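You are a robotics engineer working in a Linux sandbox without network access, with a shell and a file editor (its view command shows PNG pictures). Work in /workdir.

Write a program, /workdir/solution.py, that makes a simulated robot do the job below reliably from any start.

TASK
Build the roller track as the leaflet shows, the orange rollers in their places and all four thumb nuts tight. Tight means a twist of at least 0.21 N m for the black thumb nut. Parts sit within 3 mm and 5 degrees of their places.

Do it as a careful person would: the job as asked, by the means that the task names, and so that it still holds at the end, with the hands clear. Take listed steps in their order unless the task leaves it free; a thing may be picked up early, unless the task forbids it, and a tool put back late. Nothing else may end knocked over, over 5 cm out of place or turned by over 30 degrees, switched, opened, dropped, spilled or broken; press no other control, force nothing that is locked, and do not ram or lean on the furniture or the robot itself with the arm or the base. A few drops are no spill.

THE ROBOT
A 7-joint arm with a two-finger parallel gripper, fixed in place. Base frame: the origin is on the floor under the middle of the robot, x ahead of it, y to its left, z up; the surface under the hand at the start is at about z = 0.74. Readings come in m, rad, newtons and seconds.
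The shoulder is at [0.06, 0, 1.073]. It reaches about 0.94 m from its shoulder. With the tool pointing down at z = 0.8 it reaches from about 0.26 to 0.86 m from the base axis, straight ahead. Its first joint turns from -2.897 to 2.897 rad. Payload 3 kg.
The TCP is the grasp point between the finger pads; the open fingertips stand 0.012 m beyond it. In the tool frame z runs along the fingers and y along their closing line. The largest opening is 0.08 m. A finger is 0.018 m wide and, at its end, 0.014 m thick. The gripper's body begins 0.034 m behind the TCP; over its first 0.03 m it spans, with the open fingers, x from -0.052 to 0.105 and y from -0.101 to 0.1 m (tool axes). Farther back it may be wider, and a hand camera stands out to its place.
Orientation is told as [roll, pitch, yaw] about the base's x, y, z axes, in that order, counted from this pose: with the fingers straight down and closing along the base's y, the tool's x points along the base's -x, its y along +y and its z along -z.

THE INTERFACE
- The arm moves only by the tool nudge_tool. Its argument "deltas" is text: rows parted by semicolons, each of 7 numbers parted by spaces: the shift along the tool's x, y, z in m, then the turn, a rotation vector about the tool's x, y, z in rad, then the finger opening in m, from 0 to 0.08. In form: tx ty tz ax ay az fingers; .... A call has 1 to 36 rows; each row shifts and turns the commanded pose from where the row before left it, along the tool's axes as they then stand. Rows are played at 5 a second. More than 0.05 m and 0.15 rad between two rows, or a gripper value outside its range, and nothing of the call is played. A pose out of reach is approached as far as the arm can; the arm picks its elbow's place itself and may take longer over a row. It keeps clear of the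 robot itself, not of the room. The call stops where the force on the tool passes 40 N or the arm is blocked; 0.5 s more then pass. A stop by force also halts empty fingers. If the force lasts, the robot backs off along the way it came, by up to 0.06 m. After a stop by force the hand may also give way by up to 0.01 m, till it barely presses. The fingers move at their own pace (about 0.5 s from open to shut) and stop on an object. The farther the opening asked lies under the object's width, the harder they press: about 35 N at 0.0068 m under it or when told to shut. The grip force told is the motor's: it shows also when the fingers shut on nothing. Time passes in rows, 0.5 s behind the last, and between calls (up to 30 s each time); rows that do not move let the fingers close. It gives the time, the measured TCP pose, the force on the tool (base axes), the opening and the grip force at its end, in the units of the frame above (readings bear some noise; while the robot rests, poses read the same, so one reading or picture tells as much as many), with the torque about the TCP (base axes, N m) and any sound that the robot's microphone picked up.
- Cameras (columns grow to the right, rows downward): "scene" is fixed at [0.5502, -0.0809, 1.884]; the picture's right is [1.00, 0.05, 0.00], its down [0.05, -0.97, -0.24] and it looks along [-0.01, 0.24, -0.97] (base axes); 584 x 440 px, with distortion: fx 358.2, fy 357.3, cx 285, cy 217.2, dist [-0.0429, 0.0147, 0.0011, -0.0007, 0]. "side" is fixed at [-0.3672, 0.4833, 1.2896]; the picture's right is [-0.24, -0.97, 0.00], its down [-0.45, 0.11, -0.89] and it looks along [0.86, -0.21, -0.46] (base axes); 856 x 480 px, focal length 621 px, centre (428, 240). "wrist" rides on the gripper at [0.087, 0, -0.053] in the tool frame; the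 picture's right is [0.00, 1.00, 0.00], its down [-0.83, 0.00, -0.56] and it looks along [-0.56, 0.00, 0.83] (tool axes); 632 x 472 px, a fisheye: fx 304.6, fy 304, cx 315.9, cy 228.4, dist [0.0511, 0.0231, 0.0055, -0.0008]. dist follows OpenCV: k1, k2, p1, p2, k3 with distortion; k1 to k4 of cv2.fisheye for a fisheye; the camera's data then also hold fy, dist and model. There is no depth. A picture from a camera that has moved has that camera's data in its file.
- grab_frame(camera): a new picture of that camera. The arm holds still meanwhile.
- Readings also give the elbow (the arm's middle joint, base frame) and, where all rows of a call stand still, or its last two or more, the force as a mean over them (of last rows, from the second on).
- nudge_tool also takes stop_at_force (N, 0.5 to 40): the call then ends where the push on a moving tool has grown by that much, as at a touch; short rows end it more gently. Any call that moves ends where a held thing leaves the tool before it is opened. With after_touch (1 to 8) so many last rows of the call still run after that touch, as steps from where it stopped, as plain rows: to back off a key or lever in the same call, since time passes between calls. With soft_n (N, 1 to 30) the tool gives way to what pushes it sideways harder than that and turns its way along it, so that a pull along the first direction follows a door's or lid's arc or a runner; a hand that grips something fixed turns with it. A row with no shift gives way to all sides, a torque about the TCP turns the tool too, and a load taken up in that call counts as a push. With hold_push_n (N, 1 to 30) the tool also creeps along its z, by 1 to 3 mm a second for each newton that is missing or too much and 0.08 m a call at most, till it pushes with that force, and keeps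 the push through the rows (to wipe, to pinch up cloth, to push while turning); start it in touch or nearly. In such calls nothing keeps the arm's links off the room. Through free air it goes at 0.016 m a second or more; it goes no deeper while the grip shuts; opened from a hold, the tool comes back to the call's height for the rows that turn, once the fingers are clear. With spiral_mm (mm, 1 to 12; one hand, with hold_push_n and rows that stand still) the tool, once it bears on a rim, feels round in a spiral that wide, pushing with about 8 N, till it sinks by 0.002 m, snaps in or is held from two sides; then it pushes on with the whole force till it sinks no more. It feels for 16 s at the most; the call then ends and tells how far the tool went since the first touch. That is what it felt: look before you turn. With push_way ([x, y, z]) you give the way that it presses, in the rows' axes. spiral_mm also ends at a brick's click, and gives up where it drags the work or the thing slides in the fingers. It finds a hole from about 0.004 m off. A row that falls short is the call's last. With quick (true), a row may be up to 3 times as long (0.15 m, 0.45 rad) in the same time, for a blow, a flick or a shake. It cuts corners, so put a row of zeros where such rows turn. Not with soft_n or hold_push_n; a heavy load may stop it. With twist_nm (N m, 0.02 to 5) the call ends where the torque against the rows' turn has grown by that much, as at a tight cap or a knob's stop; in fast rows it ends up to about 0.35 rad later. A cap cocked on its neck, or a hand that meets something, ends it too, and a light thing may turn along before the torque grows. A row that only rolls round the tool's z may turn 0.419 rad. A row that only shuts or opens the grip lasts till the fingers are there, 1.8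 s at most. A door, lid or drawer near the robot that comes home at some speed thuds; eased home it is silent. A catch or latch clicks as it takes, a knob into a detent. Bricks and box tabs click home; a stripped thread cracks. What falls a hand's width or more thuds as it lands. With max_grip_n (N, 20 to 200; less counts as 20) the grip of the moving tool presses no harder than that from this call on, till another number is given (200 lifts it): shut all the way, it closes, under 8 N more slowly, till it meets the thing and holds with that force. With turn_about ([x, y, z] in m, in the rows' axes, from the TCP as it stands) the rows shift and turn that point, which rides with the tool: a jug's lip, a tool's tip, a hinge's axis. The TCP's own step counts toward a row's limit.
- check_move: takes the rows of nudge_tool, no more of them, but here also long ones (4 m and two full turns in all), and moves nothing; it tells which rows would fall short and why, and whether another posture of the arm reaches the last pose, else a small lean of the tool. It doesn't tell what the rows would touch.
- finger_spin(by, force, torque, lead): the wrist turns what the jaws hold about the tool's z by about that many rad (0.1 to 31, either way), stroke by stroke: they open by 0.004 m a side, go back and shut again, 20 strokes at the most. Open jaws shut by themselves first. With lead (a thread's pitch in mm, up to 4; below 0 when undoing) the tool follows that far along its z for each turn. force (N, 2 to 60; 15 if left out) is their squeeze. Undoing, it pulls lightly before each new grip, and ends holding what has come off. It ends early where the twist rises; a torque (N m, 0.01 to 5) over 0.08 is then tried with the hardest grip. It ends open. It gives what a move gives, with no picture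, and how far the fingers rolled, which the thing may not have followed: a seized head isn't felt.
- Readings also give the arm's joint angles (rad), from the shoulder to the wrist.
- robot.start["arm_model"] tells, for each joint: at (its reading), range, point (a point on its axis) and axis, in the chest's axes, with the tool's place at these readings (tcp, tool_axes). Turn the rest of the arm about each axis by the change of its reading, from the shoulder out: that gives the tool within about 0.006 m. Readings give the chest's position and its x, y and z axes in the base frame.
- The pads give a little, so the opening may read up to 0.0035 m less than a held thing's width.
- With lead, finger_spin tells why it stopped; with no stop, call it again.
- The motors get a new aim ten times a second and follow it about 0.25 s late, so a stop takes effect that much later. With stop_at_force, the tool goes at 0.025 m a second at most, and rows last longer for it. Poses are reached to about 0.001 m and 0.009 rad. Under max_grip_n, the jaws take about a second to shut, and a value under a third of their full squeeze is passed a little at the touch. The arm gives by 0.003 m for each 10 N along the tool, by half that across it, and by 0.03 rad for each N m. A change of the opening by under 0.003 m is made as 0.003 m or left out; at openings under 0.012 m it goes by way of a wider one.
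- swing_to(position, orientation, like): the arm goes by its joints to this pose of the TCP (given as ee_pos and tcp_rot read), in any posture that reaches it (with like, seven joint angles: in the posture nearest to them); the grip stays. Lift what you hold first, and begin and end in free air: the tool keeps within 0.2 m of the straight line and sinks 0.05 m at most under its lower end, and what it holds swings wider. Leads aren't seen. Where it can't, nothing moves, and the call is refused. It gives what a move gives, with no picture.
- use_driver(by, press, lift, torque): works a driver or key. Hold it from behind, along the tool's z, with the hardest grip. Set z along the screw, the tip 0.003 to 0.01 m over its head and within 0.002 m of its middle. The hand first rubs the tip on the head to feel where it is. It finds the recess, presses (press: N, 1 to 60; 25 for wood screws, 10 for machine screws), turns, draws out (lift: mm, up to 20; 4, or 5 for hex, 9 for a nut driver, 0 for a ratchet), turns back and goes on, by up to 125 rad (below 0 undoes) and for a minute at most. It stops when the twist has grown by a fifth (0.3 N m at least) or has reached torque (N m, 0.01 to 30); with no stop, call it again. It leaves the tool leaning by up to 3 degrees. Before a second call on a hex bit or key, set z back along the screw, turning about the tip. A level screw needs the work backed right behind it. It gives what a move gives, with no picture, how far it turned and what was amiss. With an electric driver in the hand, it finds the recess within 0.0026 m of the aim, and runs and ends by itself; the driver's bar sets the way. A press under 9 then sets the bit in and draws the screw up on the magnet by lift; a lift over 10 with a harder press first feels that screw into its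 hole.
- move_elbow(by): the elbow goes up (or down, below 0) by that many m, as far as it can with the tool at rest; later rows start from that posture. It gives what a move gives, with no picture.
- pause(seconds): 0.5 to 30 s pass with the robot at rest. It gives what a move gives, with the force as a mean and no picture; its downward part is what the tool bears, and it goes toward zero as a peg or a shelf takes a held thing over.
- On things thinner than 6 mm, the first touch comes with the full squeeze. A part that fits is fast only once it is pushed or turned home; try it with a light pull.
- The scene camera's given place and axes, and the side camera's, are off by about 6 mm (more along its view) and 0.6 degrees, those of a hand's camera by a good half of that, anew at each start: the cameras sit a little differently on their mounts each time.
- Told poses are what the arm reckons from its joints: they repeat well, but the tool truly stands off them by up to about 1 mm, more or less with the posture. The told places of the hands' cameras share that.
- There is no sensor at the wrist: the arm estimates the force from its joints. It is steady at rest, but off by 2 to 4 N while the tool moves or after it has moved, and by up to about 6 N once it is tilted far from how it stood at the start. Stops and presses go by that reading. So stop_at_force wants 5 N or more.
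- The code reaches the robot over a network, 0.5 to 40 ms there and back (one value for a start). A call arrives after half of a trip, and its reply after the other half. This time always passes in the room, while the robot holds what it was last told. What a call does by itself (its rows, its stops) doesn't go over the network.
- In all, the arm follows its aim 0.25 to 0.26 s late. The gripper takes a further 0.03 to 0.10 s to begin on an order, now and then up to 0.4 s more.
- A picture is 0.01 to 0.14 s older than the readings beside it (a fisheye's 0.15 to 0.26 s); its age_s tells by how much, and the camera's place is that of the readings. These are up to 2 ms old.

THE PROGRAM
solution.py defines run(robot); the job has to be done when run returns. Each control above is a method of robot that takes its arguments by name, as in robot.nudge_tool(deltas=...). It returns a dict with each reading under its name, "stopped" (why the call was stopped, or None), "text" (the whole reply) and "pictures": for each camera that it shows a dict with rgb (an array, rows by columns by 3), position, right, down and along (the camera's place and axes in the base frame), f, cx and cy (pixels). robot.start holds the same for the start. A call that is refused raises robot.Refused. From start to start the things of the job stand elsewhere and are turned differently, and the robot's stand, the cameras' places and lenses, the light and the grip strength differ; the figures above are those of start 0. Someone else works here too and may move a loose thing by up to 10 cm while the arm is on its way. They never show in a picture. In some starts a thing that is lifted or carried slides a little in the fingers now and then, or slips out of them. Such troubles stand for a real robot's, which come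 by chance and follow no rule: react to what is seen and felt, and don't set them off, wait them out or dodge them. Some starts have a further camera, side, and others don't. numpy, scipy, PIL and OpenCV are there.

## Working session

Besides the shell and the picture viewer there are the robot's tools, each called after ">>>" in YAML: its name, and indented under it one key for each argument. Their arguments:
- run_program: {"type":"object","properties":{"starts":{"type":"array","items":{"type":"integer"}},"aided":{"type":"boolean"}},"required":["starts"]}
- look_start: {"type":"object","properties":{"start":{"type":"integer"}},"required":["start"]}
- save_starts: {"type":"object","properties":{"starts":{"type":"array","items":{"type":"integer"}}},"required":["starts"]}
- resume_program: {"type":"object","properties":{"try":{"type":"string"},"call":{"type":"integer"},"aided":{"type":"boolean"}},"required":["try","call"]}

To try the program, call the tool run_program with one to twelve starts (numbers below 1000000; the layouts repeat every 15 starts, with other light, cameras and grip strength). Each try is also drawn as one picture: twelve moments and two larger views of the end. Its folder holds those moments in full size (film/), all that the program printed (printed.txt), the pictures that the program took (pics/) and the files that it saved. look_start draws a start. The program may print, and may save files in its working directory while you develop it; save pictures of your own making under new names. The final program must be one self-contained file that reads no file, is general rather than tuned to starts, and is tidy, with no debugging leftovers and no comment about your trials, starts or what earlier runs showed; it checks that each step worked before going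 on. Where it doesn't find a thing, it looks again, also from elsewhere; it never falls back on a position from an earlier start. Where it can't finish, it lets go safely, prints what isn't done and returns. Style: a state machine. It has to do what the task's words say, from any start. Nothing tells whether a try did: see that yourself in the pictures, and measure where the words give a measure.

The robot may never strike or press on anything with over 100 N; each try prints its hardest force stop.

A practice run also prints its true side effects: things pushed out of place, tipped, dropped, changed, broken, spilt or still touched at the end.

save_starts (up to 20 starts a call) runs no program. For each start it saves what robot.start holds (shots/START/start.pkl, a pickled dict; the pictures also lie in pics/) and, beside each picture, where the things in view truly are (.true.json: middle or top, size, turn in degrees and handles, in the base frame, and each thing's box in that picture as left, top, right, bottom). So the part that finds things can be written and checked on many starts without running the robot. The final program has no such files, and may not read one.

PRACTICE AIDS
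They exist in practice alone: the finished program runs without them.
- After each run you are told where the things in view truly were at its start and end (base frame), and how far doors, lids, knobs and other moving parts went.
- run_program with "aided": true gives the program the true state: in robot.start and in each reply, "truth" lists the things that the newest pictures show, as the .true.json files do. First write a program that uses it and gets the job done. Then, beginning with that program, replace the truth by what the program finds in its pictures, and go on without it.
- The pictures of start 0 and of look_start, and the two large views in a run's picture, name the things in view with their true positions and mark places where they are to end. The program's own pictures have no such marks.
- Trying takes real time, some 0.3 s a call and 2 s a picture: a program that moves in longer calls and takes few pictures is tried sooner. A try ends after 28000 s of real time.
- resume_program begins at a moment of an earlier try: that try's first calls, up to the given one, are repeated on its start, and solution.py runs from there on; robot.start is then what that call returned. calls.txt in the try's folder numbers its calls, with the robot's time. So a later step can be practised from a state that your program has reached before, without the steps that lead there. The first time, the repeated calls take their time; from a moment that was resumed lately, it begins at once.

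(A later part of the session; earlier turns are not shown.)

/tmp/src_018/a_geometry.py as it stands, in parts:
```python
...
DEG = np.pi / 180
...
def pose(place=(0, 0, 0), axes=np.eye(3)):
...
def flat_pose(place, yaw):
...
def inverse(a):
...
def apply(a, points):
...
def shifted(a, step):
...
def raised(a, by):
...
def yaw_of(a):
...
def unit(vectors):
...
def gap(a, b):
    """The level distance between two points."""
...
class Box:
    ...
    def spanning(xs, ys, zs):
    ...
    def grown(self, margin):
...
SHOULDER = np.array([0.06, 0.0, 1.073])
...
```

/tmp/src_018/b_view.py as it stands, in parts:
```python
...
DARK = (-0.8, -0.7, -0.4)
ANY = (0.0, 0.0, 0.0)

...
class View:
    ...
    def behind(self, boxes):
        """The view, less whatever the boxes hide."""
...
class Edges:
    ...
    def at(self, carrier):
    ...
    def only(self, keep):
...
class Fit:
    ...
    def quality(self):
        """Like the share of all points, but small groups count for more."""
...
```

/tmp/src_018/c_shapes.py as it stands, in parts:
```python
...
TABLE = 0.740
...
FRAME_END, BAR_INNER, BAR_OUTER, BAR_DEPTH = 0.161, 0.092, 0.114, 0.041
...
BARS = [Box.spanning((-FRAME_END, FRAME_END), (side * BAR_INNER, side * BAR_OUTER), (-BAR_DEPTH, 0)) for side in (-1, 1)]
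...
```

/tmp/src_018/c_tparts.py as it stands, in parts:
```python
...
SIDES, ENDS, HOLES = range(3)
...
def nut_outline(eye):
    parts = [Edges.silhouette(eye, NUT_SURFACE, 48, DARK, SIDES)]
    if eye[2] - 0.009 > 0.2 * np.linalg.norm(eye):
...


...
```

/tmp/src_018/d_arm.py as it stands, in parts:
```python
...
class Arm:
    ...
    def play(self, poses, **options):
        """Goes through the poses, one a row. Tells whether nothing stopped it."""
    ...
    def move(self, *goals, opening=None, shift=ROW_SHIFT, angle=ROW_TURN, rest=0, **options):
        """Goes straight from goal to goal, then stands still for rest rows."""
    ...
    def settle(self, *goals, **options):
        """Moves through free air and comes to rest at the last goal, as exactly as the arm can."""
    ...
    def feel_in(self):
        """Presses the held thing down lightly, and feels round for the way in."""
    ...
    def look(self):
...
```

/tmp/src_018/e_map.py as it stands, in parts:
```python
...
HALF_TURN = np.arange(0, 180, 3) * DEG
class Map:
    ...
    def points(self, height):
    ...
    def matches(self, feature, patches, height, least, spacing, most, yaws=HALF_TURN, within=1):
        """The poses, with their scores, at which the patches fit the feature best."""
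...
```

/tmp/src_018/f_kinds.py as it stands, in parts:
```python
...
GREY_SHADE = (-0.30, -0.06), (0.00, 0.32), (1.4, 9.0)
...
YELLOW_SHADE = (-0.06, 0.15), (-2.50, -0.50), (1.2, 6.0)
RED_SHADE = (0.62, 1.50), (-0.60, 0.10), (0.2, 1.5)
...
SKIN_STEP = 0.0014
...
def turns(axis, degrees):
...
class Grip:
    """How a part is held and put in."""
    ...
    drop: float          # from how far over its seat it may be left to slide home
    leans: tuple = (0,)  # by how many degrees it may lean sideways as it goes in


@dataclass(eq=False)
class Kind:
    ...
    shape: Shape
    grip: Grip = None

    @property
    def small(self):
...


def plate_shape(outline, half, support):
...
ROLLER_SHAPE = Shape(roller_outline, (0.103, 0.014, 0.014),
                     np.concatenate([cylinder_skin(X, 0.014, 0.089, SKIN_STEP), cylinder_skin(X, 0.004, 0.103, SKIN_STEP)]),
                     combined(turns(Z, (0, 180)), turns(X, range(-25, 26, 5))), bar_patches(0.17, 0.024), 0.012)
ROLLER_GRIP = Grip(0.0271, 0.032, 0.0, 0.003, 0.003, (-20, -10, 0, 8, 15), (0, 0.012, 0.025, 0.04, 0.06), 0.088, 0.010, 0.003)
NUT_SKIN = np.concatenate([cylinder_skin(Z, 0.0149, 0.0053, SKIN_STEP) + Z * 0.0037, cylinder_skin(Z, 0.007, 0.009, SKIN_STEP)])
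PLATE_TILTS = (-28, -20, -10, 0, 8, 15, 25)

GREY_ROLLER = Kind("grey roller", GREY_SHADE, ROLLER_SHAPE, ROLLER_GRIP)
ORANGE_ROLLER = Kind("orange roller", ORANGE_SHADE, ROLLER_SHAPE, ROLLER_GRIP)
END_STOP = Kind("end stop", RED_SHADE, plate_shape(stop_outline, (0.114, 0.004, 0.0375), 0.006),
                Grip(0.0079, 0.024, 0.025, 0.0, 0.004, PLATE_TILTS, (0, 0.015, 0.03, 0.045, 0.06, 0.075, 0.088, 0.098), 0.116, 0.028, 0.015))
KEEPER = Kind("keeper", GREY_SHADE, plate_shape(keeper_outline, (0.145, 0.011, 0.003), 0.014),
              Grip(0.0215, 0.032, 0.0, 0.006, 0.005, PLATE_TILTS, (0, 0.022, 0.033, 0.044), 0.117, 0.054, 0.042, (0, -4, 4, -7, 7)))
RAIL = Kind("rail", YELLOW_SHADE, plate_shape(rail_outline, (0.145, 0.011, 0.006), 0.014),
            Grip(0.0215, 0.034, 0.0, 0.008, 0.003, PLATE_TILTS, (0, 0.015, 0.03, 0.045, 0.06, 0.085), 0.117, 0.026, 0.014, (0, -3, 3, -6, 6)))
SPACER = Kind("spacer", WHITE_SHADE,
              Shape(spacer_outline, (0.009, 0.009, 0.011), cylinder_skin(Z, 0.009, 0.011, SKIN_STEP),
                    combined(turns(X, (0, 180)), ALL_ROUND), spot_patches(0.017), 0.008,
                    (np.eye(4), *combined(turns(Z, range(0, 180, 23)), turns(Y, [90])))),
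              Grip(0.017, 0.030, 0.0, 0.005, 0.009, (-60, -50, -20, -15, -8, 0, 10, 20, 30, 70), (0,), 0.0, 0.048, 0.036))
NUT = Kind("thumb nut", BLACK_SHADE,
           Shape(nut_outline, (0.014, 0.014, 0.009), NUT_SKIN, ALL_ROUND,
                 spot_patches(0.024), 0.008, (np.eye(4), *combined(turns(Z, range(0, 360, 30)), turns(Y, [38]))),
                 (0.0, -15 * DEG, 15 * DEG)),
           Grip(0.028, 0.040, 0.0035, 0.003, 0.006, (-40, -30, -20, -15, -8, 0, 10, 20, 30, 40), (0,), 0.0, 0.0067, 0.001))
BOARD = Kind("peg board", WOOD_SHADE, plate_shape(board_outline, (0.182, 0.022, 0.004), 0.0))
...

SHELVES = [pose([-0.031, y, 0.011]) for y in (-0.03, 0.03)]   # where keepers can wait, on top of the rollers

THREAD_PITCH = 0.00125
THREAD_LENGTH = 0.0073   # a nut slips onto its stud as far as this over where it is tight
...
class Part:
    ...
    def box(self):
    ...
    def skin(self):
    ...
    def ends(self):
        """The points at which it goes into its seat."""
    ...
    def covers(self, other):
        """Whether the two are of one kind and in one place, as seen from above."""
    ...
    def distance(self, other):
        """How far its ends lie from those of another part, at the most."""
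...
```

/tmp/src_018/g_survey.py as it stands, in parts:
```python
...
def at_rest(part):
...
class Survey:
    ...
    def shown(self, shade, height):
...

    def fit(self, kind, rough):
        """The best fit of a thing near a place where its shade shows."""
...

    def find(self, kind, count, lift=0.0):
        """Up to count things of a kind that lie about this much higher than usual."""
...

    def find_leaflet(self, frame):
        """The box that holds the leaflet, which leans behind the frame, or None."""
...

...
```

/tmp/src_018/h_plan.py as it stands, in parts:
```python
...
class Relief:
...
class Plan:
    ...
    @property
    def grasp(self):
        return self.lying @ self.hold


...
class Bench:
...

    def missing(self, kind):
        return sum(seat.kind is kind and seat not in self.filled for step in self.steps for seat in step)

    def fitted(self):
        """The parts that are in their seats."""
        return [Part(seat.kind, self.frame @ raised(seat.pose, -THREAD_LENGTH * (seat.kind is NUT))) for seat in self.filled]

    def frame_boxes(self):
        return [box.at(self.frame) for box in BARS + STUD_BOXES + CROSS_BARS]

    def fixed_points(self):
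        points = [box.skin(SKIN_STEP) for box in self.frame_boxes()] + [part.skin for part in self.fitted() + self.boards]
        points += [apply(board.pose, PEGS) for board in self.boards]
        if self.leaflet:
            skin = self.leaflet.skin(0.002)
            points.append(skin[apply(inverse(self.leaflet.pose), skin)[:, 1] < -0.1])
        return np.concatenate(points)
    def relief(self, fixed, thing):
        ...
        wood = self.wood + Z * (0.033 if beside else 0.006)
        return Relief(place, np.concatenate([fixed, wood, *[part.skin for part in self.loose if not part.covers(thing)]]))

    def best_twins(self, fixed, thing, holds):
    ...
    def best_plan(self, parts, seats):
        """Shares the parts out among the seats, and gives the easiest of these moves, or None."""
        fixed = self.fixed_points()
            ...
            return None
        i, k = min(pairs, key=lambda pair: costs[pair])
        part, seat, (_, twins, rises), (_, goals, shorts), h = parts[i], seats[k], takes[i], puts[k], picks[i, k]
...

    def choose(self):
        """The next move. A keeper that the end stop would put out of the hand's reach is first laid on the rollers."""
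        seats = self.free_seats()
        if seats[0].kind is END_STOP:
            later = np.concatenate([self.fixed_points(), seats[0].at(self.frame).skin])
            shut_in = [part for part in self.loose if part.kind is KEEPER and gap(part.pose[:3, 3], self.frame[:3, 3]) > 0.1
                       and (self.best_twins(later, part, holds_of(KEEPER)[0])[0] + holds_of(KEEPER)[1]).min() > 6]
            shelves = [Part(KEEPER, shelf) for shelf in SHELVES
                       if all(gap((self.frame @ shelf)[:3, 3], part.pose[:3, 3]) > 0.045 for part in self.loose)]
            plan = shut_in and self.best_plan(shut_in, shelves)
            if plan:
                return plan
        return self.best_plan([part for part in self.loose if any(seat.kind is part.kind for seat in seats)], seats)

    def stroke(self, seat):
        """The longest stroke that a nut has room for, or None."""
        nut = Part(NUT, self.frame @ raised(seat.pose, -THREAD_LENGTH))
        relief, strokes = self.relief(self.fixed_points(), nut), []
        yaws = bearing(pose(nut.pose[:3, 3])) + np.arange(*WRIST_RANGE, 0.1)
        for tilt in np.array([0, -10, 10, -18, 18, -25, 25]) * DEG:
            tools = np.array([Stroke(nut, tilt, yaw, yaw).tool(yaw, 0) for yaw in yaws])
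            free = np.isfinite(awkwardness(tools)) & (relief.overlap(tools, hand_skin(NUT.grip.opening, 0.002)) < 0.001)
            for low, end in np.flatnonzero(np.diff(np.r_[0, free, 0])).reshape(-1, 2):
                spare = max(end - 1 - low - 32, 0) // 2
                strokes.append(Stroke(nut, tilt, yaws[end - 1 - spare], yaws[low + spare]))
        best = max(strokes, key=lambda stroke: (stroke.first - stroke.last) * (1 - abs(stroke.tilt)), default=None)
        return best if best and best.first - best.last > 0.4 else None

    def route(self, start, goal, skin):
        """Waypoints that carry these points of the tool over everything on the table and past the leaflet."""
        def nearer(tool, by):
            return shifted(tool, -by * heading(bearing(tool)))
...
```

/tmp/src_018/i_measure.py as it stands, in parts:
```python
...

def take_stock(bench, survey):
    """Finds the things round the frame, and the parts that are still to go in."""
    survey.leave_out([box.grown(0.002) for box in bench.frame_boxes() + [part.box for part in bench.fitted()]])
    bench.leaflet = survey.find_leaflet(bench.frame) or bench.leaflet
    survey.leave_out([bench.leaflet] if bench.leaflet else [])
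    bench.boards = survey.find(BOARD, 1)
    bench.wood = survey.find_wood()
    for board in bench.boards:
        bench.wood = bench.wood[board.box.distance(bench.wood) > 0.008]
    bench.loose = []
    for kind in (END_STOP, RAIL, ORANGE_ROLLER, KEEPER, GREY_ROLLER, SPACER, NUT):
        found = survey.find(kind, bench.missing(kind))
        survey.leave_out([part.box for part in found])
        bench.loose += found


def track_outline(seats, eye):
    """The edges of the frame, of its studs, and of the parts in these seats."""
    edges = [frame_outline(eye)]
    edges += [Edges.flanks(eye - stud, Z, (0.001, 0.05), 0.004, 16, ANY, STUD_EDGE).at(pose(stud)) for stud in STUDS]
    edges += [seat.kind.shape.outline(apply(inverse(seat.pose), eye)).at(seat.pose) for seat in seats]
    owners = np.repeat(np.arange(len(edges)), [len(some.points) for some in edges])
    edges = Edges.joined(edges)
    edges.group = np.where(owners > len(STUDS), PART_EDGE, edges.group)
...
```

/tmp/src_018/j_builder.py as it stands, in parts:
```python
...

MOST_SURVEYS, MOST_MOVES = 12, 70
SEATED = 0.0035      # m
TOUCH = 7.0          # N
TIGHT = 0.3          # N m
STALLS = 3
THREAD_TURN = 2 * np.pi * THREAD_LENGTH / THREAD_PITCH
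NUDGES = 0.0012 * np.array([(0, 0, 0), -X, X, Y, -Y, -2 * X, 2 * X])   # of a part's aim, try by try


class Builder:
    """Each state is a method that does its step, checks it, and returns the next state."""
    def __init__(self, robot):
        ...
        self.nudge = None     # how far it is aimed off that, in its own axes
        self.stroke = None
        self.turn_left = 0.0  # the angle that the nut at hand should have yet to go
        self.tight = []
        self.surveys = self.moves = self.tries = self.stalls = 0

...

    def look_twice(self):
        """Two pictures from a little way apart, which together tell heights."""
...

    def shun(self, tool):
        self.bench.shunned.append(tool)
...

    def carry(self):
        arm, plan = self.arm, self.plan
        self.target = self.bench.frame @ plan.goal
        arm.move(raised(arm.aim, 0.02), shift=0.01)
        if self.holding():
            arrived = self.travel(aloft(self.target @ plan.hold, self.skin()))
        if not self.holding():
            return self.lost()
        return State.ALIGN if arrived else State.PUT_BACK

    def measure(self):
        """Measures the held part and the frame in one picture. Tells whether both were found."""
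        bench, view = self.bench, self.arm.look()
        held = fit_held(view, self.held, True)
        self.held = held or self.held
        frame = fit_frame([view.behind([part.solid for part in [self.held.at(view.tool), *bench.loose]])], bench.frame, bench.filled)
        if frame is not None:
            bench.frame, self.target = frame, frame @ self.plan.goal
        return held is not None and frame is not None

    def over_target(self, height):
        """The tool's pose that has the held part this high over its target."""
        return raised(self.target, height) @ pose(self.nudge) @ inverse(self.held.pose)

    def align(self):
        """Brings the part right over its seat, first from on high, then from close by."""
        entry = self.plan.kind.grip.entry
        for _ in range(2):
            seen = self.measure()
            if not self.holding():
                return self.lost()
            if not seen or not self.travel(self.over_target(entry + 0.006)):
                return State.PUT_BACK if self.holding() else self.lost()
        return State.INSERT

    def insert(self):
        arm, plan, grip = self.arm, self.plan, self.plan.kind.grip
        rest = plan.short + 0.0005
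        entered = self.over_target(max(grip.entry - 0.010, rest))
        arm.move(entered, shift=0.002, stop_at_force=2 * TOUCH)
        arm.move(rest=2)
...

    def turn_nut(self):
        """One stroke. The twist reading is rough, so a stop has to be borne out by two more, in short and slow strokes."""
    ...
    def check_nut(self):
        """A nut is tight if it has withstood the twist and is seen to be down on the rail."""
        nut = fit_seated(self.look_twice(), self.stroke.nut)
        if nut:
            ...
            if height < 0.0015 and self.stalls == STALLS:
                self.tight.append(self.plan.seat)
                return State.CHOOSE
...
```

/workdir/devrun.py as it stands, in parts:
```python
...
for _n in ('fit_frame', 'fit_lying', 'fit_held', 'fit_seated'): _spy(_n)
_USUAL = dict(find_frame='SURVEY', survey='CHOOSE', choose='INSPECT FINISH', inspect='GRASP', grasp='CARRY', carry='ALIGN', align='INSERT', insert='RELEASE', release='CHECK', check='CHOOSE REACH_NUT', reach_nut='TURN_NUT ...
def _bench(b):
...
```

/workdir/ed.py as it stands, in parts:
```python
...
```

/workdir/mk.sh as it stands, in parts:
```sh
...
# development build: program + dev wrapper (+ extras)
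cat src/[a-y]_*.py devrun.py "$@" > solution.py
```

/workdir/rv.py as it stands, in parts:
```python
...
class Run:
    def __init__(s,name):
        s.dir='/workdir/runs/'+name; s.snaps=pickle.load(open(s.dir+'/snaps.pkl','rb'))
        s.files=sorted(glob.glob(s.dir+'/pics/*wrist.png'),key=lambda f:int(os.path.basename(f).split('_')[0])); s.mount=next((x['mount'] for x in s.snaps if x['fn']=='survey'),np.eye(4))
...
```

```bash
cd /workdir && cat > /tmp/e1.py <<'E'
import sys; sys.path.insert(0,'/workdir')
from ed import *
sub('src/b_view.py','ANY = (0.0, 0.0, 0.0)','BLUE_BLACK = (-2.2, 0.0, 1.4)\nANY = (0.0, 0.0, 0.0)')
sub('src/c_tparts.py','NUT_SURFACE, 48, DARK, SIDES','NUT_SURFACE, 48, BLUE_BLACK, SIDES')
f='src/f_kinds.py'
sub(f,'''    leans: tuple = (0,)  # by how many degrees it may lean sideways as it goes in
''','''    leans: tuple = (0,)  # by how many degrees it may lean sideways as it goes in
    aside: float = 0.0   # how far beside its seat it is held for a look, since it hides the seat from right above
''')
sub(f,'''    grip: Grip = None
''','''    grip: Grip = None
    tolerance: float = 0.003   # how far from its seat it may be seen to lie
''')
cut(f,'END_STOP = Kind(','SPACER = Kind(','''END_STOP = Kind("end stop", RED_SHADE, plate_shape(stop_outline, (0.114, 0.004, 0.0375), 0.006),
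                Grip(0.0079, 0.024, 0.025, 0.0, 0.004, PLATE_TILTS, (0, 0.015, 0.03, 0.045, 0.06, 0.075, 0.088, 0.098), 0.116, 0.028, 0.015),
                0.002)
KEEPER = Kind("keeper", GREY_SHADE, plate_shape(keeper_outline, (0.145, 0.011, 0.003), 0.014),
              Grip(0.0215, 0.032, 0.0, 0.003, 0.008, PLATE_TILTS, (0, 0.022, 0.033, 0.044), 0.117, 0.054, 0.042, (0, -4, 4, -7, 7), 0.035))
RAIL = Kind("rail", YELLOW_SHADE, plate_shape(rail_outline, (0.145, 0.011, 0.006), 0.014),
            Grip(0.0215, 0.034, 0.0, 0.001, 0.010, PLATE_TILTS, (0, 0.015, 0.03, 0.045, 0.06, 0.085), 0.117, 0.026, 0.014, (0, -3, 3, -6, 6), 0.035))
''')
sub(f,'''
SHELVES =''','''STRIPS = np.concatenate([Box.spanning((x - 0.011, x + 0.011), (-0.06, 0.06), (-0.001, 0)).skin(SKIN_STEP) for x in (-0.07, 0.07)])

SHELVES =''')
f='src/h_plan.py'
sub(f,'''        return Relief(place, np.concatenate([fixed, wood, *[part.skin for part in self.loose if not part.covers(thing)]]))
''','''        points = [fixed, wood, *[part.skin for part in self.loose if not part.covers(thing)]]
        if thing.kind in (KEEPER, RAIL) and not self.carries(thing):
            points.append(apply(thing.pose, STRIPS - Z * thing.kind.shape.half[2]))
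        return Relief(place, np.concatenate(points))
''')
sub(f,'''    def missing(self, kind):
        return sum(seat.kind is kind and seat not in self.filled for step in self.steps for seat in step)
''','''    def missing(self, kind):
        """How many parts of a kind are neither in their seats nor known to lie about."""
        seats = [seat for step in self.steps for seat in step]
        return sum(sign * (part.kind is kind) for sign, parts in ((1, seats), (-1, self.filled + self.loose)) for part in parts)

    def add(self, part):
        """Takes note of a part, which may lie in a free seat."""
        for seat in self.free_seats():
            if seat.kind is part.kind and part.distance(seat.at(self.frame)) < part.kind.tolerance:
                return self.filled.append(seat)
        return self.loose.append(part)

    def carries(self, part):
        """Whether the part lies on the frame."""
        return (abs(apply(inverse(self.frame), part.pose[:3, 3]) - 0.04 * Z) < (FRAME_END, BAR_OUTER, 0.055)).all()
''')
sub(f,'''    def fixed_points(self):''','''    def solids(self, besides=None):
        """The boxes that may hide a part from the camera."""
        parts = [part for part in self.fitted() + self.loose if not (besides and part.covers(besides))]
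        return [bar.at(self.frame) for bar in BARS] + [part.solid for part in parts]

    def fixed_points(self):''')
sub(f,'''shut_in = [part for part in self.loose if part.kind is KEEPER and gap(part.pose[:3, 3], self.frame[:3, 3]) > 0.1
''','''shut_in = [part for part in self.loose if part.kind is KEEPER and not self.carries(part)
''')
f='src/g_survey.py'
sub(f,'''    def fit(self, kind, rough):''','''    def over(self, frame, solids):
        """The same survey, for what lies on the frame or within it."""
        other = copy.copy(self)
        other.views = [view.behind(solids) for view in self.views]
        other.top = (abs(apply(inverse(frame), self.chart.points(TABLE))[..., :2]) < (FRAME_END + 0.04, BAR_OUTER + 0.04)).all(-1)
        return other

    def fit(self, kind, rough):''')
cut(f,'    def find(self, kind, count','    def find_leaflet','''    def find(self, kind, count, known=(), lift=0.0):
        """Up to count more things of a kind, which lie about this much higher than usual."""
        def new(place):
            return all(gap(place[:3, 3], part.pose[:3, 3]) > 0.015 for part in same + found)

        same, found = [part for part in known if part.kind is kind], []
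        if count > 0:
            height = TABLE + kind.shape.support * (0.4 if kind.small else 1) + kind.shape.half[2] + lift
            feature = self.shown(kind.shade, height + 0.6 * kind.shape.half[2])
            for score, rough in self.chart.matches(feature, kind.shape.patches, height, 0.3, 0.015, count + len(same) + 4,
                                                   [0.0] if kind.small else HALF_TURN, self.top):
                fit = self.fit(kind, rough) if len(found) < count and new(rough) else None
                if fit and fit.quality() + 0.3 * score > 0.79 and new(fit.pose):
                    found.append(at_rest(Part(kind, fit.pose)))
        return found

''')
f='src/i_measure.py'
cut(f,'def take_stock','def track_outline','''def take_stock(bench, survey):
    """Finds the things round the frame, and the parts that are still to go in. What is missing is sought on the frame."""
    carried, bench.loose = [part for part in bench.loose if bench.carries(part)], []
    over_frame = survey.over(bench.frame, bench.solids())
    for part in carried:
        fit = over_frame.fit(part.kind, part.pose)
        if fit and fit.quality() > 0.6:
            bench.add(Part(part.kind, fit.pose))
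    survey.leave_out([box.grown(0.002) for box in bench.frame_boxes() + [part.box for part in bench.fitted() + bench.loose]])
    bench.leaflet = survey.find_leaflet(bench.frame) or bench.leaflet
    survey.leave_out([bench.leaflet] if bench.leaflet else [])
    bench.boards = survey.find(BOARD, 1)
    bench.wood = survey.find_wood()
    for board in bench.boards:
        bench.wood = bench.wood[board.box.distance(bench.wood) > 0.008]
    for where, lift in ((survey, 0.0), (over_frame, 0.036), (over_frame, 0.0), (over_frame, 0.06), (over_frame, 0.088)):
        for kind in (END_STOP, RAIL, ORANGE_ROLLER, KEEPER, GREY_ROLLER, SPACER, NUT):
            for part in where.find(kind, bench.missing(kind), bench.fitted() + bench.loose, lift):
                survey.leave_out([part.box])
                bench.add(part)


''')
sub(f,'''    edges += [seat.kind.shape.outline(apply(inverse(seat.pose), eye)).at(seat.pose) for seat in seats]
''','''    edges += [seat.kind.shape.outline(apply(inverse(seat.pose), eye)).at(seat.pose).only(np.s_[::3]) for seat in seats]
''')
sub(f,'''"""The edges of the frame, of its studs, and of the parts in these seats."""''','''"""The edges of the frame and of its studs, and fewer of the parts in these seats, which have some play."""''')
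E
python3 /tmp/e1.py && cat t19.py t15.py
```

```text
from sv import *
KN={k.name:k for k in (GREY_ROLLER,ORANGE_ROLLER,END_STOP,KEEPER,RAIL,SPACER,NUT)}
def bench_of(s):
    d=pickle.load(open(f'v/bench{s}.pkl','rb')); b=Bench(d['G']); b.leaflet=Box(*d['L']); b.boards=[Part(BOARD,d['B'])]
    b.wood=d['W'][b.boards[0].box.distance(d['W'])>0.008]; b.loose=[Part(KN[n],p) for n,p in d['parts']]; return b
def describe(b,p):
    g=p.grasp; t=b.frame@p.goal@p.hold; sl=lambda a: round(np.arccos(min(1,-a[2,2]))/DEG); fx=b.fixed_points(); rec=p.part
    lv=lambda tool,thing: sum(b.relief(fx,thing).overlap(tool[None],hand_skin(p.kind.grip.opening,m))[0]<1e-4 for m,_ in MARGINS)
    return '%s o%.0f t%.0f z%.0f|%d r%.0f L%d|%d r%.0f L%d s%.0f'%(p.kind.name[:2],-p.hold[0,3]*1e3,np.arctan2(-p.hold[0,2],-p.hold[2,2])/DEG,g[2,3]*1e3,sl(g),min(99,reach_left(g)*1e3),lv(g,rec),sl(t),min(99,reach_left(t)*1e3),lv(shifted(t,Z*p.short),p.seat.at(b.frame)),p.short*1e3)
if __name__=='__main__':
  for s in map(int,sys.argv[1:]):
    b=bench_of(s); t0=time.time(); out=[]
    while b.free_seats():
        p=b.choose()
        if p is None: out.append('STUCK '+b.free_seats()[0].kind.name); b.filled+=b.free_seats(); continue
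        out.append(describe(b,p))
        if p.kind is NUT:
            k=b.stroke(p.seat); out[-1]+=' NOSTROKE' if not k else ' [%.0f %.1f]'%(k.tilt/DEG,k.first-k.last)
        b.loose.remove(p.part)
        if p.seat.is_seat: b.filled.append(p.seat)
        else: b.loose.append(p.seat.at(b.frame)); out[-1]+=' SHELF'
    print(s,'%.0fs'%(time.time()-t0),'; '.join(out),flush=True)
from sv import *
names={'grey roller':'grey track','orange roller':'orange','end stop':'red end','keeper':'axle keeper','rail':'yellow','spacer':'white spacer','thumb nut':'nut','peg board':'zz'}
for s in map(int,sys.argv[1:]):
    M,G=cal_of(s); vs=views_of(s,M); t0=time.time()
    P=apply(G,[[x,y,-.045] for x in (-.07,-.03,0.01,.05) for y in (-.05,0,.05)])
    tab=np.median(np.concatenate([v.colours(v.project(P)[None])[0][v.sees(P)] for v in vs]),0)
    S=Survey(vs,G[:3,3],tab); S.leave_out([b.grown(.002).at(G) for b in BARS+STUD_BOXES+CROSS_BARS])
    L=S.find_leaflet(G); S.leave_out([L]); B=S.find(BOARD,1); W=S.find_wood(); out=[]; parts=[]
    for kind,n in ((END_STOP,1),(RAIL,2),(ORANGE_ROLLER,2),(KEEPER,2),(GREY_ROLLER,5),(SPACER,4),(NUT,4)):
        good=S.find(kind,n); T=[np.array(t['centre']) for t in truth_of(s) if names[kind.name] in t['name']]; parts+=good
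        err=[np.round(min([np.linalg.norm(f.pose[:3,3]-t) for f in good])*1e3,1) for t in T] if good else []
        out.append(f"{kind.name[:3]} {'' if len(good)==n else 'MISSING'} {max(err) if err else ''}")
        if kind.small: out.append(str([round(np.arccos(min(1,f.pose[2,2]))/DEG) for f in good]))
        S.leave_out([f.box for f in good])
    print(s,len(B),*out,'%.0fs'%(time.time()-t0),flush=True)
    pickle.dump(dict(G=G,L=(L.pose,L.half),B=B[0].pose,W=W,parts=[(p.kind.name,p.pose) for p in parts]),open(f'v/bench{s}.pkl','wb'))
```

```bash
cd /workdir && cat > /tmp/e2.py <<'E'
import sys; sys.path.insert(0,'/workdir')
from ed import *
sub('src/h_plan.py','''i, k = min(pairs, key=lambda pair: costs[pair])''','''i, k = min(pairs, key=lambda pair: (not self.carries(parts[pair[0]]), costs[pair]))''')
sub('src/h_plan.py','''        """Shares the parts out among the seats, and gives the easiest of these moves, or None."""''','''        """Shares the parts out among the seats, and gives the easiest of these moves, or None. Parts on the frame go first."""''')
f='src/j_builder.py'
cut(f,'MOST_SURVEYS, MOST','class Builder','''MOST_SURVEYS, MOST_MOVES = 12, 70
TOUCH = 7.0          # N
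TIGHT = 0.3          # N m
STALLS = 3
THREAD_TURN = 2 * np.pi * THREAD_LENGTH / THREAD_PITCH
NUDGES = 0.0012 * np.array([0 * X, Y, -Y, -X, X, X + Y, -X - Y, X - Y, Y - X])   # of a part's aim, try by try


''')
sub(f,'''        self.stroke = None
        self.turn_left = 0.0  # the angle that the nut at hand should have yet to go
        self.tight = []
''','''        self.nuts = []        # the seats of the nuts that have been turned; the last is the one at hand
        self.tight = []       # those of them that are tight
        self.stroke = None
        self.turn_left = 0.0  # the angle that the nut at hand should have yet to go
''')
cut(f,'    def look_twice','    def shun','''    def step_aside(self):
        """Moves up and a little way sideways."""
        aim = self.arm.aim
        return self.travel(aloft(max((shifted(aim, side * 0.06 * aim[:3, 1]) for side in (-1, 1)), key=reach_left), self.skin()))

    def find_seated(self, seat):
        """The part that lies in or near a seat, or None. Two pictures from a little way apart tell its height."""
        first = self.arm.look()
        self.step_aside()
        return fit_seated([view.behind(self.bench.solids(seat)) for view in (first, self.arm.look())], seat)

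''')
cut(f,'    def choose(self):','    def grasp(self):','''    def choose(self):
        bench, self.tries, self.nudge = self.bench, 0, NUDGES[0]
        for seat in bench.filled:
            if seat.kind is NUT and seat not in self.nuts:
                self.nuts.append(seat)
                self.turn_left = THREAD_TURN
                return State.REACH_NUT
        self.moves += 1
        if not bench.free_seats() or self.moves > MOST_MOVES:
            return State.FINISH
        self.plan = bench.choose()
        return State.INSPECT if self.plan else State.SURVEY

    def inspect(self):
        """Measures the part from right over it or, where the hand's shadow hides it, from beside."""
        plan, others = self.plan, self.bench.solids(self.plan.part)
        above = shifted(plan.grasp, (0.075 if plan.kind.small else 0.06) * way_out(plan.grasp))
        if not self.travel(above, opening=plan.kind.grip.opening):
            self.shun(plan.grasp)
            return State.CHOOSE
        part = fit_lying([self.arm.look().behind(others)], plan.part)
        if part is None and self.step_aside():
            part = fit_lying([self.arm.look().behind(others)], plan.part)
            self.travel(above)
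        if part is None:
            return State.SURVEY
        moved = part.distance(plan.part)
        plan.part.pose = part.pose
        return State.GRASP if moved < 0.006 else State.CHOOSE

''')
cut(f,'    def carry(self):','    def turn_nut','''    def carry(self):
        """Lifts the part, and brings it high over its seat."""
        arm, plan = self.arm, self.plan
        self.target = self.bench.frame @ plan.goal
        arm.move(raised(arm.aim, 0.02), shift=0.01)
        aside = plan.kind.grip.aside * self.target[:3, 1] * np.sign(self.target[:3, 1] @ (SHOULDER - self.target[:3, 3]))
        arrived = self.holding() and self.travel(aloft(shifted(self.target @ plan.hold, aside), self.skin()))
        if not self.holding():
            return self.lost()
        return State.ALIGN if arrived else State.PUT_BACK

    def measure(self, with_frame):
        """Measures the held part, and the frame in the same picture. Tells whether they were found."""
        bench, view = self.bench, self.arm.look()
        held, frame = fit_held(view, self.held, True), bench.frame
        self.held = held or self.held
        if with_frame:
            frame = fit_frame([view.behind([part.solid for part in [self.held.at(view.tool), *bench.loose]])], frame, bench.filled)
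        if frame is not None:
            bench.frame, self.target = frame, frame @ self.plan.goal
        return held is not None and frame is not None

    def over_target(self, height):
        """The tool's pose that has the held part this high over its target."""
        return raised(self.target, height) @ pose(self.nudge) @ inverse(self.held.pose)

    def align(self):
        """Brings the part right over its seat, first from on high, then from close by."""
        grip = self.plan.kind.grip
        seen = self.measure(True) or (self.holding() and self.step_aside() and self.measure(True))
        if seen and self.holding() and self.travel(self.over_target(grip.entry + 0.006)):
            self.measure(not grip.aside)
            if self.holding() and self.travel(self.over_target(grip.entry + 0.006)):
                return State.INSERT
        return State.PUT_BACK if self.holding() else self.lost()

    def insert(self):
        """Lowers the part into its seat. If it comes down on a rim, it is lifted for another try."""
        arm, plan, grip = self.arm, self.plan, self.plan.kind.grip
        rest = plan.short + 0.0005
        entered = self.over_target(max(grip.entry - 0.010, rest))
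        arm.move(entered, shift=0.002, stop_at_force=2 * TOUCH)
        arm.move(rest=2)
        if plan.kind.small and arm.tool[2, 3] > entered[2, 3] + 0.0025:
            arm.feel_in()
        self.measure(False)
        if not self.holding():
            return self.lost()
        heights = self.held.at(arm.tool).ends[:, 2] - self.target[2, 3]
        if heights.max() < grip.entry - 0.004:
            if abs(heights.mean() - rest) > 0.001 and grip.entry > 0.015:
                arm.move(raised(arm.aim, rest - heights.mean()), shift=0.004, stop_at_force=TOUCH)
            return State.RELEASE
        self.tries += 1
        if self.tries == len(NUDGES):
            arm.settle(raised(arm.aim, 0.02), shift=0.01)
            return State.PUT_BACK
        if plan.kind.shape is ROLLER_SHAPE and np.ptp(heights) > 0.003:
            # The axle's higher end has come down beyond its notch.
            self.nudge = self.nudge + 0.0009 * X * np.sign(heights[0] - heights[1])
        else:
            self.nudge = NUDGES[self.tries]
        return State.CARRY

    def release(self):
        self.withdraw()
        return State.CHECK

    def check(self):
        part = self.find_seated(self.plan.seat.at(self.bench.frame))
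        if part is None:
            return State.SURVEY
        self.bench.add(part)
        return State.CHOOSE

    def reach_nut(self):
        """Sets the open fingers round the nut at hand."""
        self.stroke, self.stalls = self.bench.stroke(self.nuts[-1]), 0
        if self.stroke is None:
            return State.CHOOSE
        tool = self.stroke.tool(self.stroke.first, self.turn_left)
        if self.travel(shifted(tool, 0.035 * way_out(tool)), opening=NUT.grip.opening) and self.arm.move(tool, stop_at_force=TOUCH + 1):
            return State.TURN_NUT
        self.withdraw()
        return State.CHECK_NUT

''')
sub(f,'nut = fit_seated(self.look_twice(), self.stroke.nut)','nut = self.find_seated(self.stroke.nut)')
sub(f,'self.tight.append(self.plan.seat)','self.tight.append(self.nuts[-1])')
f='devrun.py'
sub(f,"check='CHOOSE REACH_NUT'","check='CHOOSE'")
sub(f,"choose='INSPECT FINISH'","choose='INSPECT FINISH REACH_NUT'")
E
python3 /tmp/e2.py && ./mk.sh ex/u1.py && (OMP_NUM_THREADS=1 python3 t19.py 0 1 2 3 4 5 6 7 > /tmp/p1.txt 2>&1 & OMP_NUM_THREADS=1 python3 t19.py 8 9 10 11 12 13 14 > /tmp/p2.txt 2>&1; wait); cat /tmp/p1.txt /tmp/p2.txt | while read l; do echo "$l" | tr ';' '\n' | grep -E '^[0-9]+ |ke |ye |ra |STUCK|NOSTR|Error' | sed 's/^\([0-9]* [0-9]*s\).*/\1/' | tr '\n' ';'; echo; done
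```

```text
0 15s; ke o33 t-0 z760|0 r99 L4|0 r85 L4 s15; ke o45 t-10 z760|10 r18 L4|10 r99 L4 s23; ra o30 t-0 z761|0 r56 L4|0 r88 L4 s0; ra o30 t-0 z761|0 r81 L4|0 r99 L4 s0;
1 13s; ke o33 t-0 z760|0 r99 L4|0 r99 L4 s15; ke o33 t-0 z760|0 r74 L4|4 r16 L4 s18; ra o30 t-0 z761|0 r32 L4|0 r99 L4 s0; ra o45 t-10 z762|10 r13 L4|10 r18 L4 s0;
2 14s; ke o34 t-10 z766|10 r99 L4|10 r99 L4 s0 SHELF; ke o34 t-10 z805|10 r99 L4|10 r99 L4 s23; ke o33 t-0 z760|0 r99 L4|0 r99 L4 s15; ra o30 t-10 z762|10 r99 L4|10 r99 L4 s1; ra o30 t-0 z754|0 r99 L4|0 r99 L4 s0;
3 14s; ke o33 t-0 z760|0 r99 L4|0 r99 L4 s15; ke o33 t-0 z760|0 r99 L4|0 r54 L4 s15; ra o30 t-0 z761|0 r64 L4|0 r99 L4 s0; ra o30 t-0 z761|0 r99 L4|0 r56 L4 s0;
4 14s; ke o44 t-0 z765|0 r99 L4|0 r99 L4 s0 SHELF; ke o-0 t8 z767|8 r99 L2|8 r99 L4 s0 SHELF; ke o44 t-0 z804|0 r99 L4|0 r99 L4 s10; ke o44 t-0 z804|0 r99 L4|0 r99 L4 s10; ra o30 t-0 z761|0 r99 L4|0 r99 L4 s0; ra o30 t-0 z761|0 r99 L4|0 r99 L4 s0;
5 14s; ke o44 t-0 z766|0 r99 L4|0 r99 L4 s0 SHELF; ke o44 t-0 z805|0 r99 L4|0 r85 L4 s10; ke o33 t-0 z760|0 r99 L4|0 r99 L4 s15; ra o30 t-0 z761|0 r53 L4|0 r90 L4 s0; ra o30 t-0 z761|0 r80 L4|0 r99 L4 s0;
6 14s; ke o33 t-0 z760|0 r99 L4|0 r83 L4 s15; ke o33 t-0 z760|0 r99 L4|0 r99 L4 s15; ra o30 t-0 z761|0 r99 L4|0 r99 L4 s0; ra o30 t-0 z761|0 r99 L4|0 r86 L4 s0;
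7 13s; ke o45 t-10 z766|10 r72 L4|10 r99 L4 s0 SHELF; ke o44 t-0 z804|0 r99 L4|0 r66 L4 s10; ke o33 t-0 z760|0 r99 L4|0 r99 L4 s15; ra o30 t-0 z761|0 r99 L4|0 r72 L4 s0; ra o30 t-0 z761|0 r99 L4|0 r99 L4 s0;
8 17s; ke o45 t-10 z766|10 r99 L4|10 r99 L4 s0 SHELF; ke o44 t-0 z804|0 r99 L4|0 r99 L4 s10; ke o33 t-0 z760|0 r99 L4|0 r99 L4 s15; ra o30 t-0 z761|0 r99 L4|0 r99 L4 s0; ra o30 t-0 z761|0 r99 L4|0 r99 L4 s0;
9 13s; ke o33 t-0 z760|0 r99 L4|0 r42 L4 s15; ke o33 t-0 z760|0 r99 L4|0 r99 L4 s15; ra o30 t-0 z761|0 r99 L4|0 r45 L4 s0; ra o85 t-10 z756|10 r15 L4|10 r99 L4 s0;
10 13s; ke o44 t-0 z765|0 r72 L3|0 r54 L4 s0 SHELF; ke o44 t-0 z804|0 r54 L4|7 r13 L4 s15; ke o33 t-0 z760|0 r51 L4|0 r99 L4 s15; ra o30 t-0 z761|0 r36 L4|0 r99 L4 s0; ra o30 t-10 z761|10 r50 L4|12 r11 L4 s0;
11 13s; ke o44 t-0 z760|0 r99 L4|0 r18 L4 s42; ke o45 t-20 z763|20 r99 L3|20 r99 L4 s15; ra o30 t-0 z761|0 r99 L4|0 r99 L4 s0; ra o30 t-0 z761|0 r99 L4|0 r21 L3 s6;
12 13s; STUCK orange roller; ke o33 t-0 z760|0 r99 L4|0 r76 L4 s15; ke o33 t-0 z760|0 r99 L4|0 r99 L4 s15; ra o30 t-0 z761|0 r91 L4|0 r80 L4 s0; ra o30 t-0 z761|0 r99 L4|0 r99 L4 s0;
13 14s; ke o33 t-0 z760|0 r57 L4|0 r68 L4 s15; ke o33 t-0 z760|0 r43 L4|0 r99 L4 s15; ra o30 t-0 z761|0 r23 L4|0 r99 L4 s0; ra o30 t-10 z761|10 r31 L4|10 r62 L4 s0;
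14 14s; ke o44 t-0 z765|0 r99 L4|0 r99 L4 s0 SHELF; ke o44 t-0 z804|0 r99 L4|0 r70 L4 s10; ke o33 t-0 z760|0 r99 L4|0 r99 L4 s15; ra o30 t-0 z761|0 r99 L4|0 r73 L4 s0; ra o30 t-0 z761|0 r88 L4|0 r99 L4 s0;
```

```bash
cd /workdir && cat > t34.py <<'E'
from rv import *
from t19 import describe
import t19
# planner on the first survey of runs, with the whole layout shifted and turned at random
rng=np.random.default_rng(int(sys.argv[1])); amp=float(sys.argv[2])
for name in sys.argv[3:]:
    R=Run(name); b=R.bench(next(x['pic'] for x in R.snaps if x['fn']=='survey'))
    out=unit(b.frame[:3,3]*[1,1,0]); s=amp*rng.uniform(-.03,.03,2); a=amp*rng.uniform(-6,6)*DEG; c=b.frame[:3,3]*[1,1,0]
    T=pose(c+s[0]*out+s[1]*np.cross(Z,out))@flat_pose([0,0,0],a)@pose(-c)
    b.frame=T@b.frame; b.loose=[p.at(T) for p in b.loose]; b.boards=[p.at(T) for p in b.boards]; b.leaflet=b.leaflet.at(T); b.wood=apply(T,b.wood); res=[]
    while b.free_seats():
        p=b.choose()
        if p is None:
            fx=b.fixed_points(); seats=b.free_seats(); ks={q.kind for q in seats}
            tk=[np.isfinite(b.best_twins(fx,q,holds_of(q.kind)[0])[0]).sum() for q in b.loose if q.kind in ks]; pt=[np.isfinite(b.best_twins(fx,q.at(b.frame),holds_of(q.kind)[0])[0]).sum() for q in seats]
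            res.append('STUCK %s take%s put%s'%(seats[0].kind.name,np.array(tk),np.array(pt))); b.filled+=seats; b.loose=[q for q in b.loose if q.kind not in ks]; continue
        if p.kind is NUT:
            k=b.stroke(p.seat)
            if not k or k.first-k.last<1: res.append('NOSTROKE' if not k else 'stroke %.1f'%(k.first-k.last))
        b.loose.remove(p.part)
        if p.seat.is_seat: b.filled.append(p.seat)
        else: b.loose.append(p.seat.at(b.frame))
    print(name[4:],'out %.0f side %.0f turn %.0f r %.3f'%(*(s*1e3),a/DEG,np.hypot(*b.frame[:2,3])),res,flush=True)
E
(OMP_NUM_THREADS=1 python3 t34.py 0 0 018_start12;  OMP_NUM_THREADS=1 python3 t34.py 1 1 018_start{1,2,4,5,6,7,9,10,11,12,13,14} 017_start{0,3,8}) > /tmp/p1.txt 2>&1 & OMP_NUM_THREADS=1 python3 t34.py 2 1 018_start{1,2,4,5,6,7,9,10,11,12,13,14} 017_start{0,3,8} > /tmp/p2.txt 2>&1; wait; cat /tmp/p1.txt /tmp/p2.txt
```

```text
start12 out 0 side -0 turn -0 r 0.663 []
start1 out 1 side 27 turn -4 r 0.754 ['STUCK grey roller take[0] put[24]']
start2 out 27 side -11 turn -1 r 0.641 []
start4 out 20 side -5 turn 1 r 0.621 []
start5 out -28 side 15 turn 0 r 0.640 []
start6 out -10 side 17 turn -2 r 0.649 []
start7 out -3 side -22 turn -1 r 0.677 []
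start9 out -18 side -14 turn 3 r 0.686 []
start10 out -13 side -1 turn 6 r 0.756 []
start11 out 28 side 13 turn 0 r 0.754 []
start12 out -13 side -20 turn 6 r 0.650 []
start13 out 1 side -23 turn 1 r 0.680 []
start14 out 17 side 7 turn 5 r 0.695 []
start0 out -28 side 2 turn -0 r 0.639 []
start3 out -26 side 8 turn 4 r 0.676 []
start8 out 6 side -14 turn 4 r 0.621 []
start1 out -14 side -12 turn 4 r 0.739 ['STUCK end stop take[0] put[43]']
start2 out -24 side 6 turn 3 r 0.590 []
start4 out -19 side -27 turn -3 r 0.583 []
start5 out 9 side 4 turn -4 r 0.678 []
start6 out -4 side 10 turn -1 r 0.655 []
start7 out 8 side 28 turn 2 r 0.688 []
start9 out -7 side -19 turn -2 r 0.697 []
start10 out 1 side 23 turn 3 r 0.770 []
start11 out -11 side 25 turn -0 r 0.716 []
start12 out 12 side -24 turn -5 r 0.675 []
start13 out -18 side 23 turn 2 r 0.662 []
start14 out 21 side 9 turn -1 r 0.699 []
start0 out 1 side 6 turn 4 r 0.667 []
start3 out -4 side 24 turn 1 r 0.699 []
start8 out 20 side -0 turn 2 r 0.635 []
```

```bash
cd /workdir && python3 - <<'E'
from ed import *
f='src/f_kinds.py'
sub(f,'turns(X, range(-25, 26, 5))','turns(X, range(-35, 36, 5))')
sub(f,'(-20, -10, 0, 8, 15), (0, 0.012, 0.025, 0.04, 0.06)','(-32, -20, -10, 0, 8, 15), (0, 0.012, 0.025, 0.04, 0.06, 0.075)')
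sub(f,'PLATE_TILTS = (-28,','PLATE_TILTS = (-45, -36, -28,')
E
cat > t35.py <<'E'
from rv import *
# how far each layout may be pushed outward before some part or seat can't be done
for name in sys.argv[1:]:
    R=Run(name); out=[]
    for push in (0.02,0.035,0.05):
        b=R.bench(next(x['pic'] for x in R.snaps if x['fn']=='survey')); T=pose(push*unit(b.frame[:3,3]*[1,1,0]))
        b.frame=T@b.frame; b.loose=[p.at(T) for p in b.loose]; b.boards=[p.at(T) for p in b.boards]; b.leaflet=b.leaflet.at(T); b.wood=apply(T,b.wood); res=[]
        while b.free_seats():
            p=b.choose()
            if p is None:
                fx=b.fixed_points(); seats=b.free_seats(); ks={q.kind for q in seats}
                tk=[np.isfinite(b.best_twins(fx,q,holds_of(q.kind)[0])[0]).sum() for q in b.loose if q.kind in ks]; pt=[np.isfinite(b.best_twins(fx,q.at(b.frame),holds_of(q.kind)[0])[0]).sum() for q in seats]
                res.append('%s %s%s'%(seats[0].kind.name[-6:],np.array(tk),np.array(pt))); b.filled+=seats; b.loose=[q for q in b.loose if q.kind not in ks]; continue
            if p.kind is NUT:
                k=b.stroke(p.seat)
                if not k or k.first-k.last<1: res.append('NOSTROKE' if not k else 'stroke %.1f'%(k.first-k.last))
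            b.loose.remove(p.part)
            if p.seat.is_seat: b.filled.append(p.seat)
            else: b.loose.append(p.seat.at(b.frame))
        out.append('+%d %s'%(push*1e3,res))
    print(name[4:],*out,flush=True)
E
OMP_NUM_THREADS=1 python3 t35.py 018_start{1,9,12} > /tmp/p1.txt 2>&1 & OMP_NUM_THREADS=1 python3 t35.py 018_start{10,11,13} > /tmp/p2.txt 2>&1; wait; cat /tmp/p1.txt /tmp/p2.txt
```

```text
start1 +20 [] +35 ['d stop [0][44]', 'keeper [15][0]', 'rail [2][0]'] +50 ['roller [0][25]', 'd stop [0][41]', 'keeper [12][0]', 'rail [1][0]', 'stroke 0.5']
start9 +20 [] +35 [] +50 ['rail [0][35]']
start12 +20 [] +35 [] +50 ['roller [0][25]']
start10 +20 ['keeper [21][0]', 'rail [24][0]'] +35 ['keeper [20][0]', 'rail [11][0]', 'stroke 0.4'] +50 ['keeper [10][0]', 'rail [8][0]', 'NOSTROKE']
start11 +20 [] +35 [] +50 ['keeper [1][0]', 'rail [32][0]']
start13 +20 [] +35 [] +50 []
```

```bash
cd /workdir && python3 - <<'E'
from t19 import *
for s in range(15):
    b=bench_of(s); c=json.load(open(f'shots/{s}/pics/000_scene.json')) if os.path.exists(f'shots/{s}/pics/000_scene.json') else json.load(open(glob.glob(f'shots/{s}/pics/*scene.json')[0]))
    f=b.frame; y=(yaw_of(f)/DEG+90)%180-90; F=flat_pose([*f[:2,3],0],y*DEG); I=inverse(F)
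    P=lambda ks: np.mean([apply(I,p.pose[:3,3])[:2] for p in b.loose if p.kind in ks],0)*1e3
    print(s,'frame',(f[:2,3]*1e3).round(),'yaw %.0f'%y,'robot in frame',(apply(I,SHOULDER)[:2]*1e3).round(),'leaf',(apply(I,b.leaflet.pose[:3,3]-b.leaflet.pose[:3,:3]@[0,.13,.15])[:2]*1e3).round(),'%.0f'%((yaw_of(I@b.leaflet.pose))/DEG),'tray',P((GREY_ROLLER,ORANGE_ROLLER)).round(),'stop',P((END_STOP,)).round(),'board',(apply(I,b.boards[0].pose[:3,3])[:2]*1e3).round(),'cam',np.round(c['position'],2),'%.0f'%(np.arctan2(c['right'][1],c['right'][0])/DEG))
E
```

```text
0 frame [593. 303.] yaw -42 robot in frame [-198. -581.] leaf [ 79. 201.] -2 tray [-340.    2.] stop [ 446. -110.] board [ -19. -191.] cam [ 0.55 -0.08  1.88] 3
1 frame [630. 412.] yaw -45 robot in frame [-106. -696.] leaf [ 56. 187.] 1 tray [-363.  -23.] stop [455. -31.] board [  -5. -195.] cam [0.51 0.06 1.88] -30
2 frame [ 437. -432.] yaw 36 robot in frame [-51. 571.] leaf [ -26. -158.] -171 tray [317. 144.] stop [-439.   25.] board [-36. 219.] cam [ 0.   -0.22  1.89] -119
3 frame [564. 418.] yaw -63 robot in frame [ 146. -639.] leaf [-55. 191.] 22 tray [-297. -169.] stop [441. 100.] board [  58. -194.] cam [0.16 0.15 2.2 ] -68
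4 frame [500. 333.] yaw -45 robot in frame [ -79. -546.] leaf [ -3. 205.] 0 tray [-382.   -9.] stop [412. -11.] board [ -21. -197.] cam [0.7  0.55 1.81] 139
5 frame [ 650. -157.] yaw 86 robot in frame [120. 598.] leaf [  16. -203.] -179 tray [335.  55.] stop [-466.   52.] board [ -4. 208.] cam [0.3  0.03 1.85] -134
6 frame [474. 459.] yaw -45 robot in frame [  32. -617.] leaf [-44. 178.] -5 tray [-366.  -79.] stop [455.  12.] board [ -13. -218.] cam [0.2 0.3 1.9] -74
7 frame [582. 352.] yaw -39 robot in frame [-188. -601.] leaf [ -8. 195.] -8 tray [-378.   54.] stop [ 418. -169.] board [ -39. -216.] cam [0.15 0.39 1.86] -106
8 frame [471. 395.] yaw -46 robot in frame [  -2. -570.] leaf [-125.  168.] 2 tray [-351.  -82.] stop [435. -99.] board [  -2. -220.] cam [0.04 0.23 1.84] -85
9 frame [621. 330.] yaw -38 robot in frame [-242. -604.] leaf [ 23. 176.] -8 tray [-369.    8.] stop [ 403. -153.] board [ -37. -227.] cam [0.13 0.06 2.25] -68
10 frame [648. 414.] yaw -46 robot in frame [-109. -711.] leaf [  7. 169.] 2 tray [-376.  -89.] stop [430. -83.] board [ -13. -210.] cam [0.22 0.12 1.85] -65
11 frame [558. 465.] yaw -46 robot in frame [  -7. -681.] leaf [  7. 150.] 5 tray [-383.  -52.] stop [426. -87.] board [ -12. -232.] cam [0.25 0.16 1.88] -54
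12 frame [529. 400.] yaw -35 robot in frame [-159. -596.] leaf [100. 182.] -11 tray [-349.   83.] stop [ 444. -118.] board [ -32. -212.] cam [ 0.18 -0.05  2.22] -42
13 frame [571. 367.] yaw -40 robot in frame [-156. -610.] leaf [-63. 187.] -6 tray [-352.  -53.] stop [475. -44.] board [ -16. -222.] cam [ 0.25 -0.06  1.85] -43
14 frame [574. 362.] yaw -50 robot in frame [ -49. -626.] leaf [-47. 164.] 2 tray [-338. -126.] stop [454. -43.] board [  19. -218.] cam [0.67 0.38 2.21] 132
```

```bash
cd /workdir && cat > t36.py <<'E'
from rv import *
# redo the surveys of a run offline: t36.py run [which ...]
R=Run(sys.argv[1]); sv=[x for x in R.snaps if x['fn']=='survey']
for i in map(int,sys.argv[2:]):
    x=sv[i]; n=x['pic']; vs=[R.view(k) for k in range(n-9,n+1)]; t0=time.time()
    b=R.bench(n); old=b.loose
    prev=[y for y in R.snaps if 'bench' in y and y['pic']<n-9]
    b.loose=[Part(KN[k],p) for k,p in prev[-1]['bench']['loose']] if prev and not os.environ.get('FORGET') else []
    if os.environ.get('UNFILL'): b.filled=b.filled[:-int(os.environ['UNFILL'])]
    nf=len(b.filled); take_stock(b,Survey(vs,b.frame[:3,3],x['table']))
    print(sys.argv[1],i,'%.0fs'%(time.time()-t0),'filled',nf,len(b.filled),'old',len(old),'new',[(p.kind.name[-6:],*np.round(p.pose[:3,3]*1e3).astype(int).tolist()) for p in b.loose if not any(p.covers(q) for q in old)],'gone',[q.kind.name for q in old if not any(p.covers(q) for p in b.loose)])
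E
export OMP_NUM_THREADS=1; (python3 t36.py 018_start10 1; UNFILL=1 python3 t36.py 018_start10 1; UNFILL=3 python3 t36.py 018_start10 1;  UNFILL=5 python3 t36.py 018_start10 1) > /tmp/p1.txt 2>&1 & (python3 t36.py 018_start13 0 1 2; UNFILL=2 python3 t36.py 018_start13 1 2; UNFILL=5 python3 t36.py 018_start13 1) > /tmp/p2.txt 2>&1; wait; cat /tmp/p1.txt /tmp/p2.txt
```

```text
018_start10 1 12s filled 18 18 old 2 new [] gone []
018_start10 1 24s filled 17 17 old 2 new [('mb nut', 491, 428, 833)] gone []
018_start10 1 39s filled 15 16 old 2 new [('mb nut', 644, 270, 833), ('mb nut', 491, 428, 833)] gone []
018_start10 1 86s filled 13 13 old 2 new [('rail', 717, 492, 818), ('rail', 568, 350, 819), ('mb nut', 644, 270, 833), ('mb nut', 491, 428, 833)] gone []
018_start13 0 44s filled 0 0 old 20 new [] gone []
018_start13 1 27s filled 8 8 old 12 new [] gone []
018_start13 2 17s filled 15 15 old 5 new [] gone []
018_start13 1 47s filled 6 7 old 12 new [('d stop', 685, 272, 795)] gone []
018_start13 2 57s filled 13 13 old 5 new [('rail', 498, 294, 821)] gone []
018_start13 1 80s filled 3 5 old 12 new [('d stop', 685, 272, 795)] gone []
```

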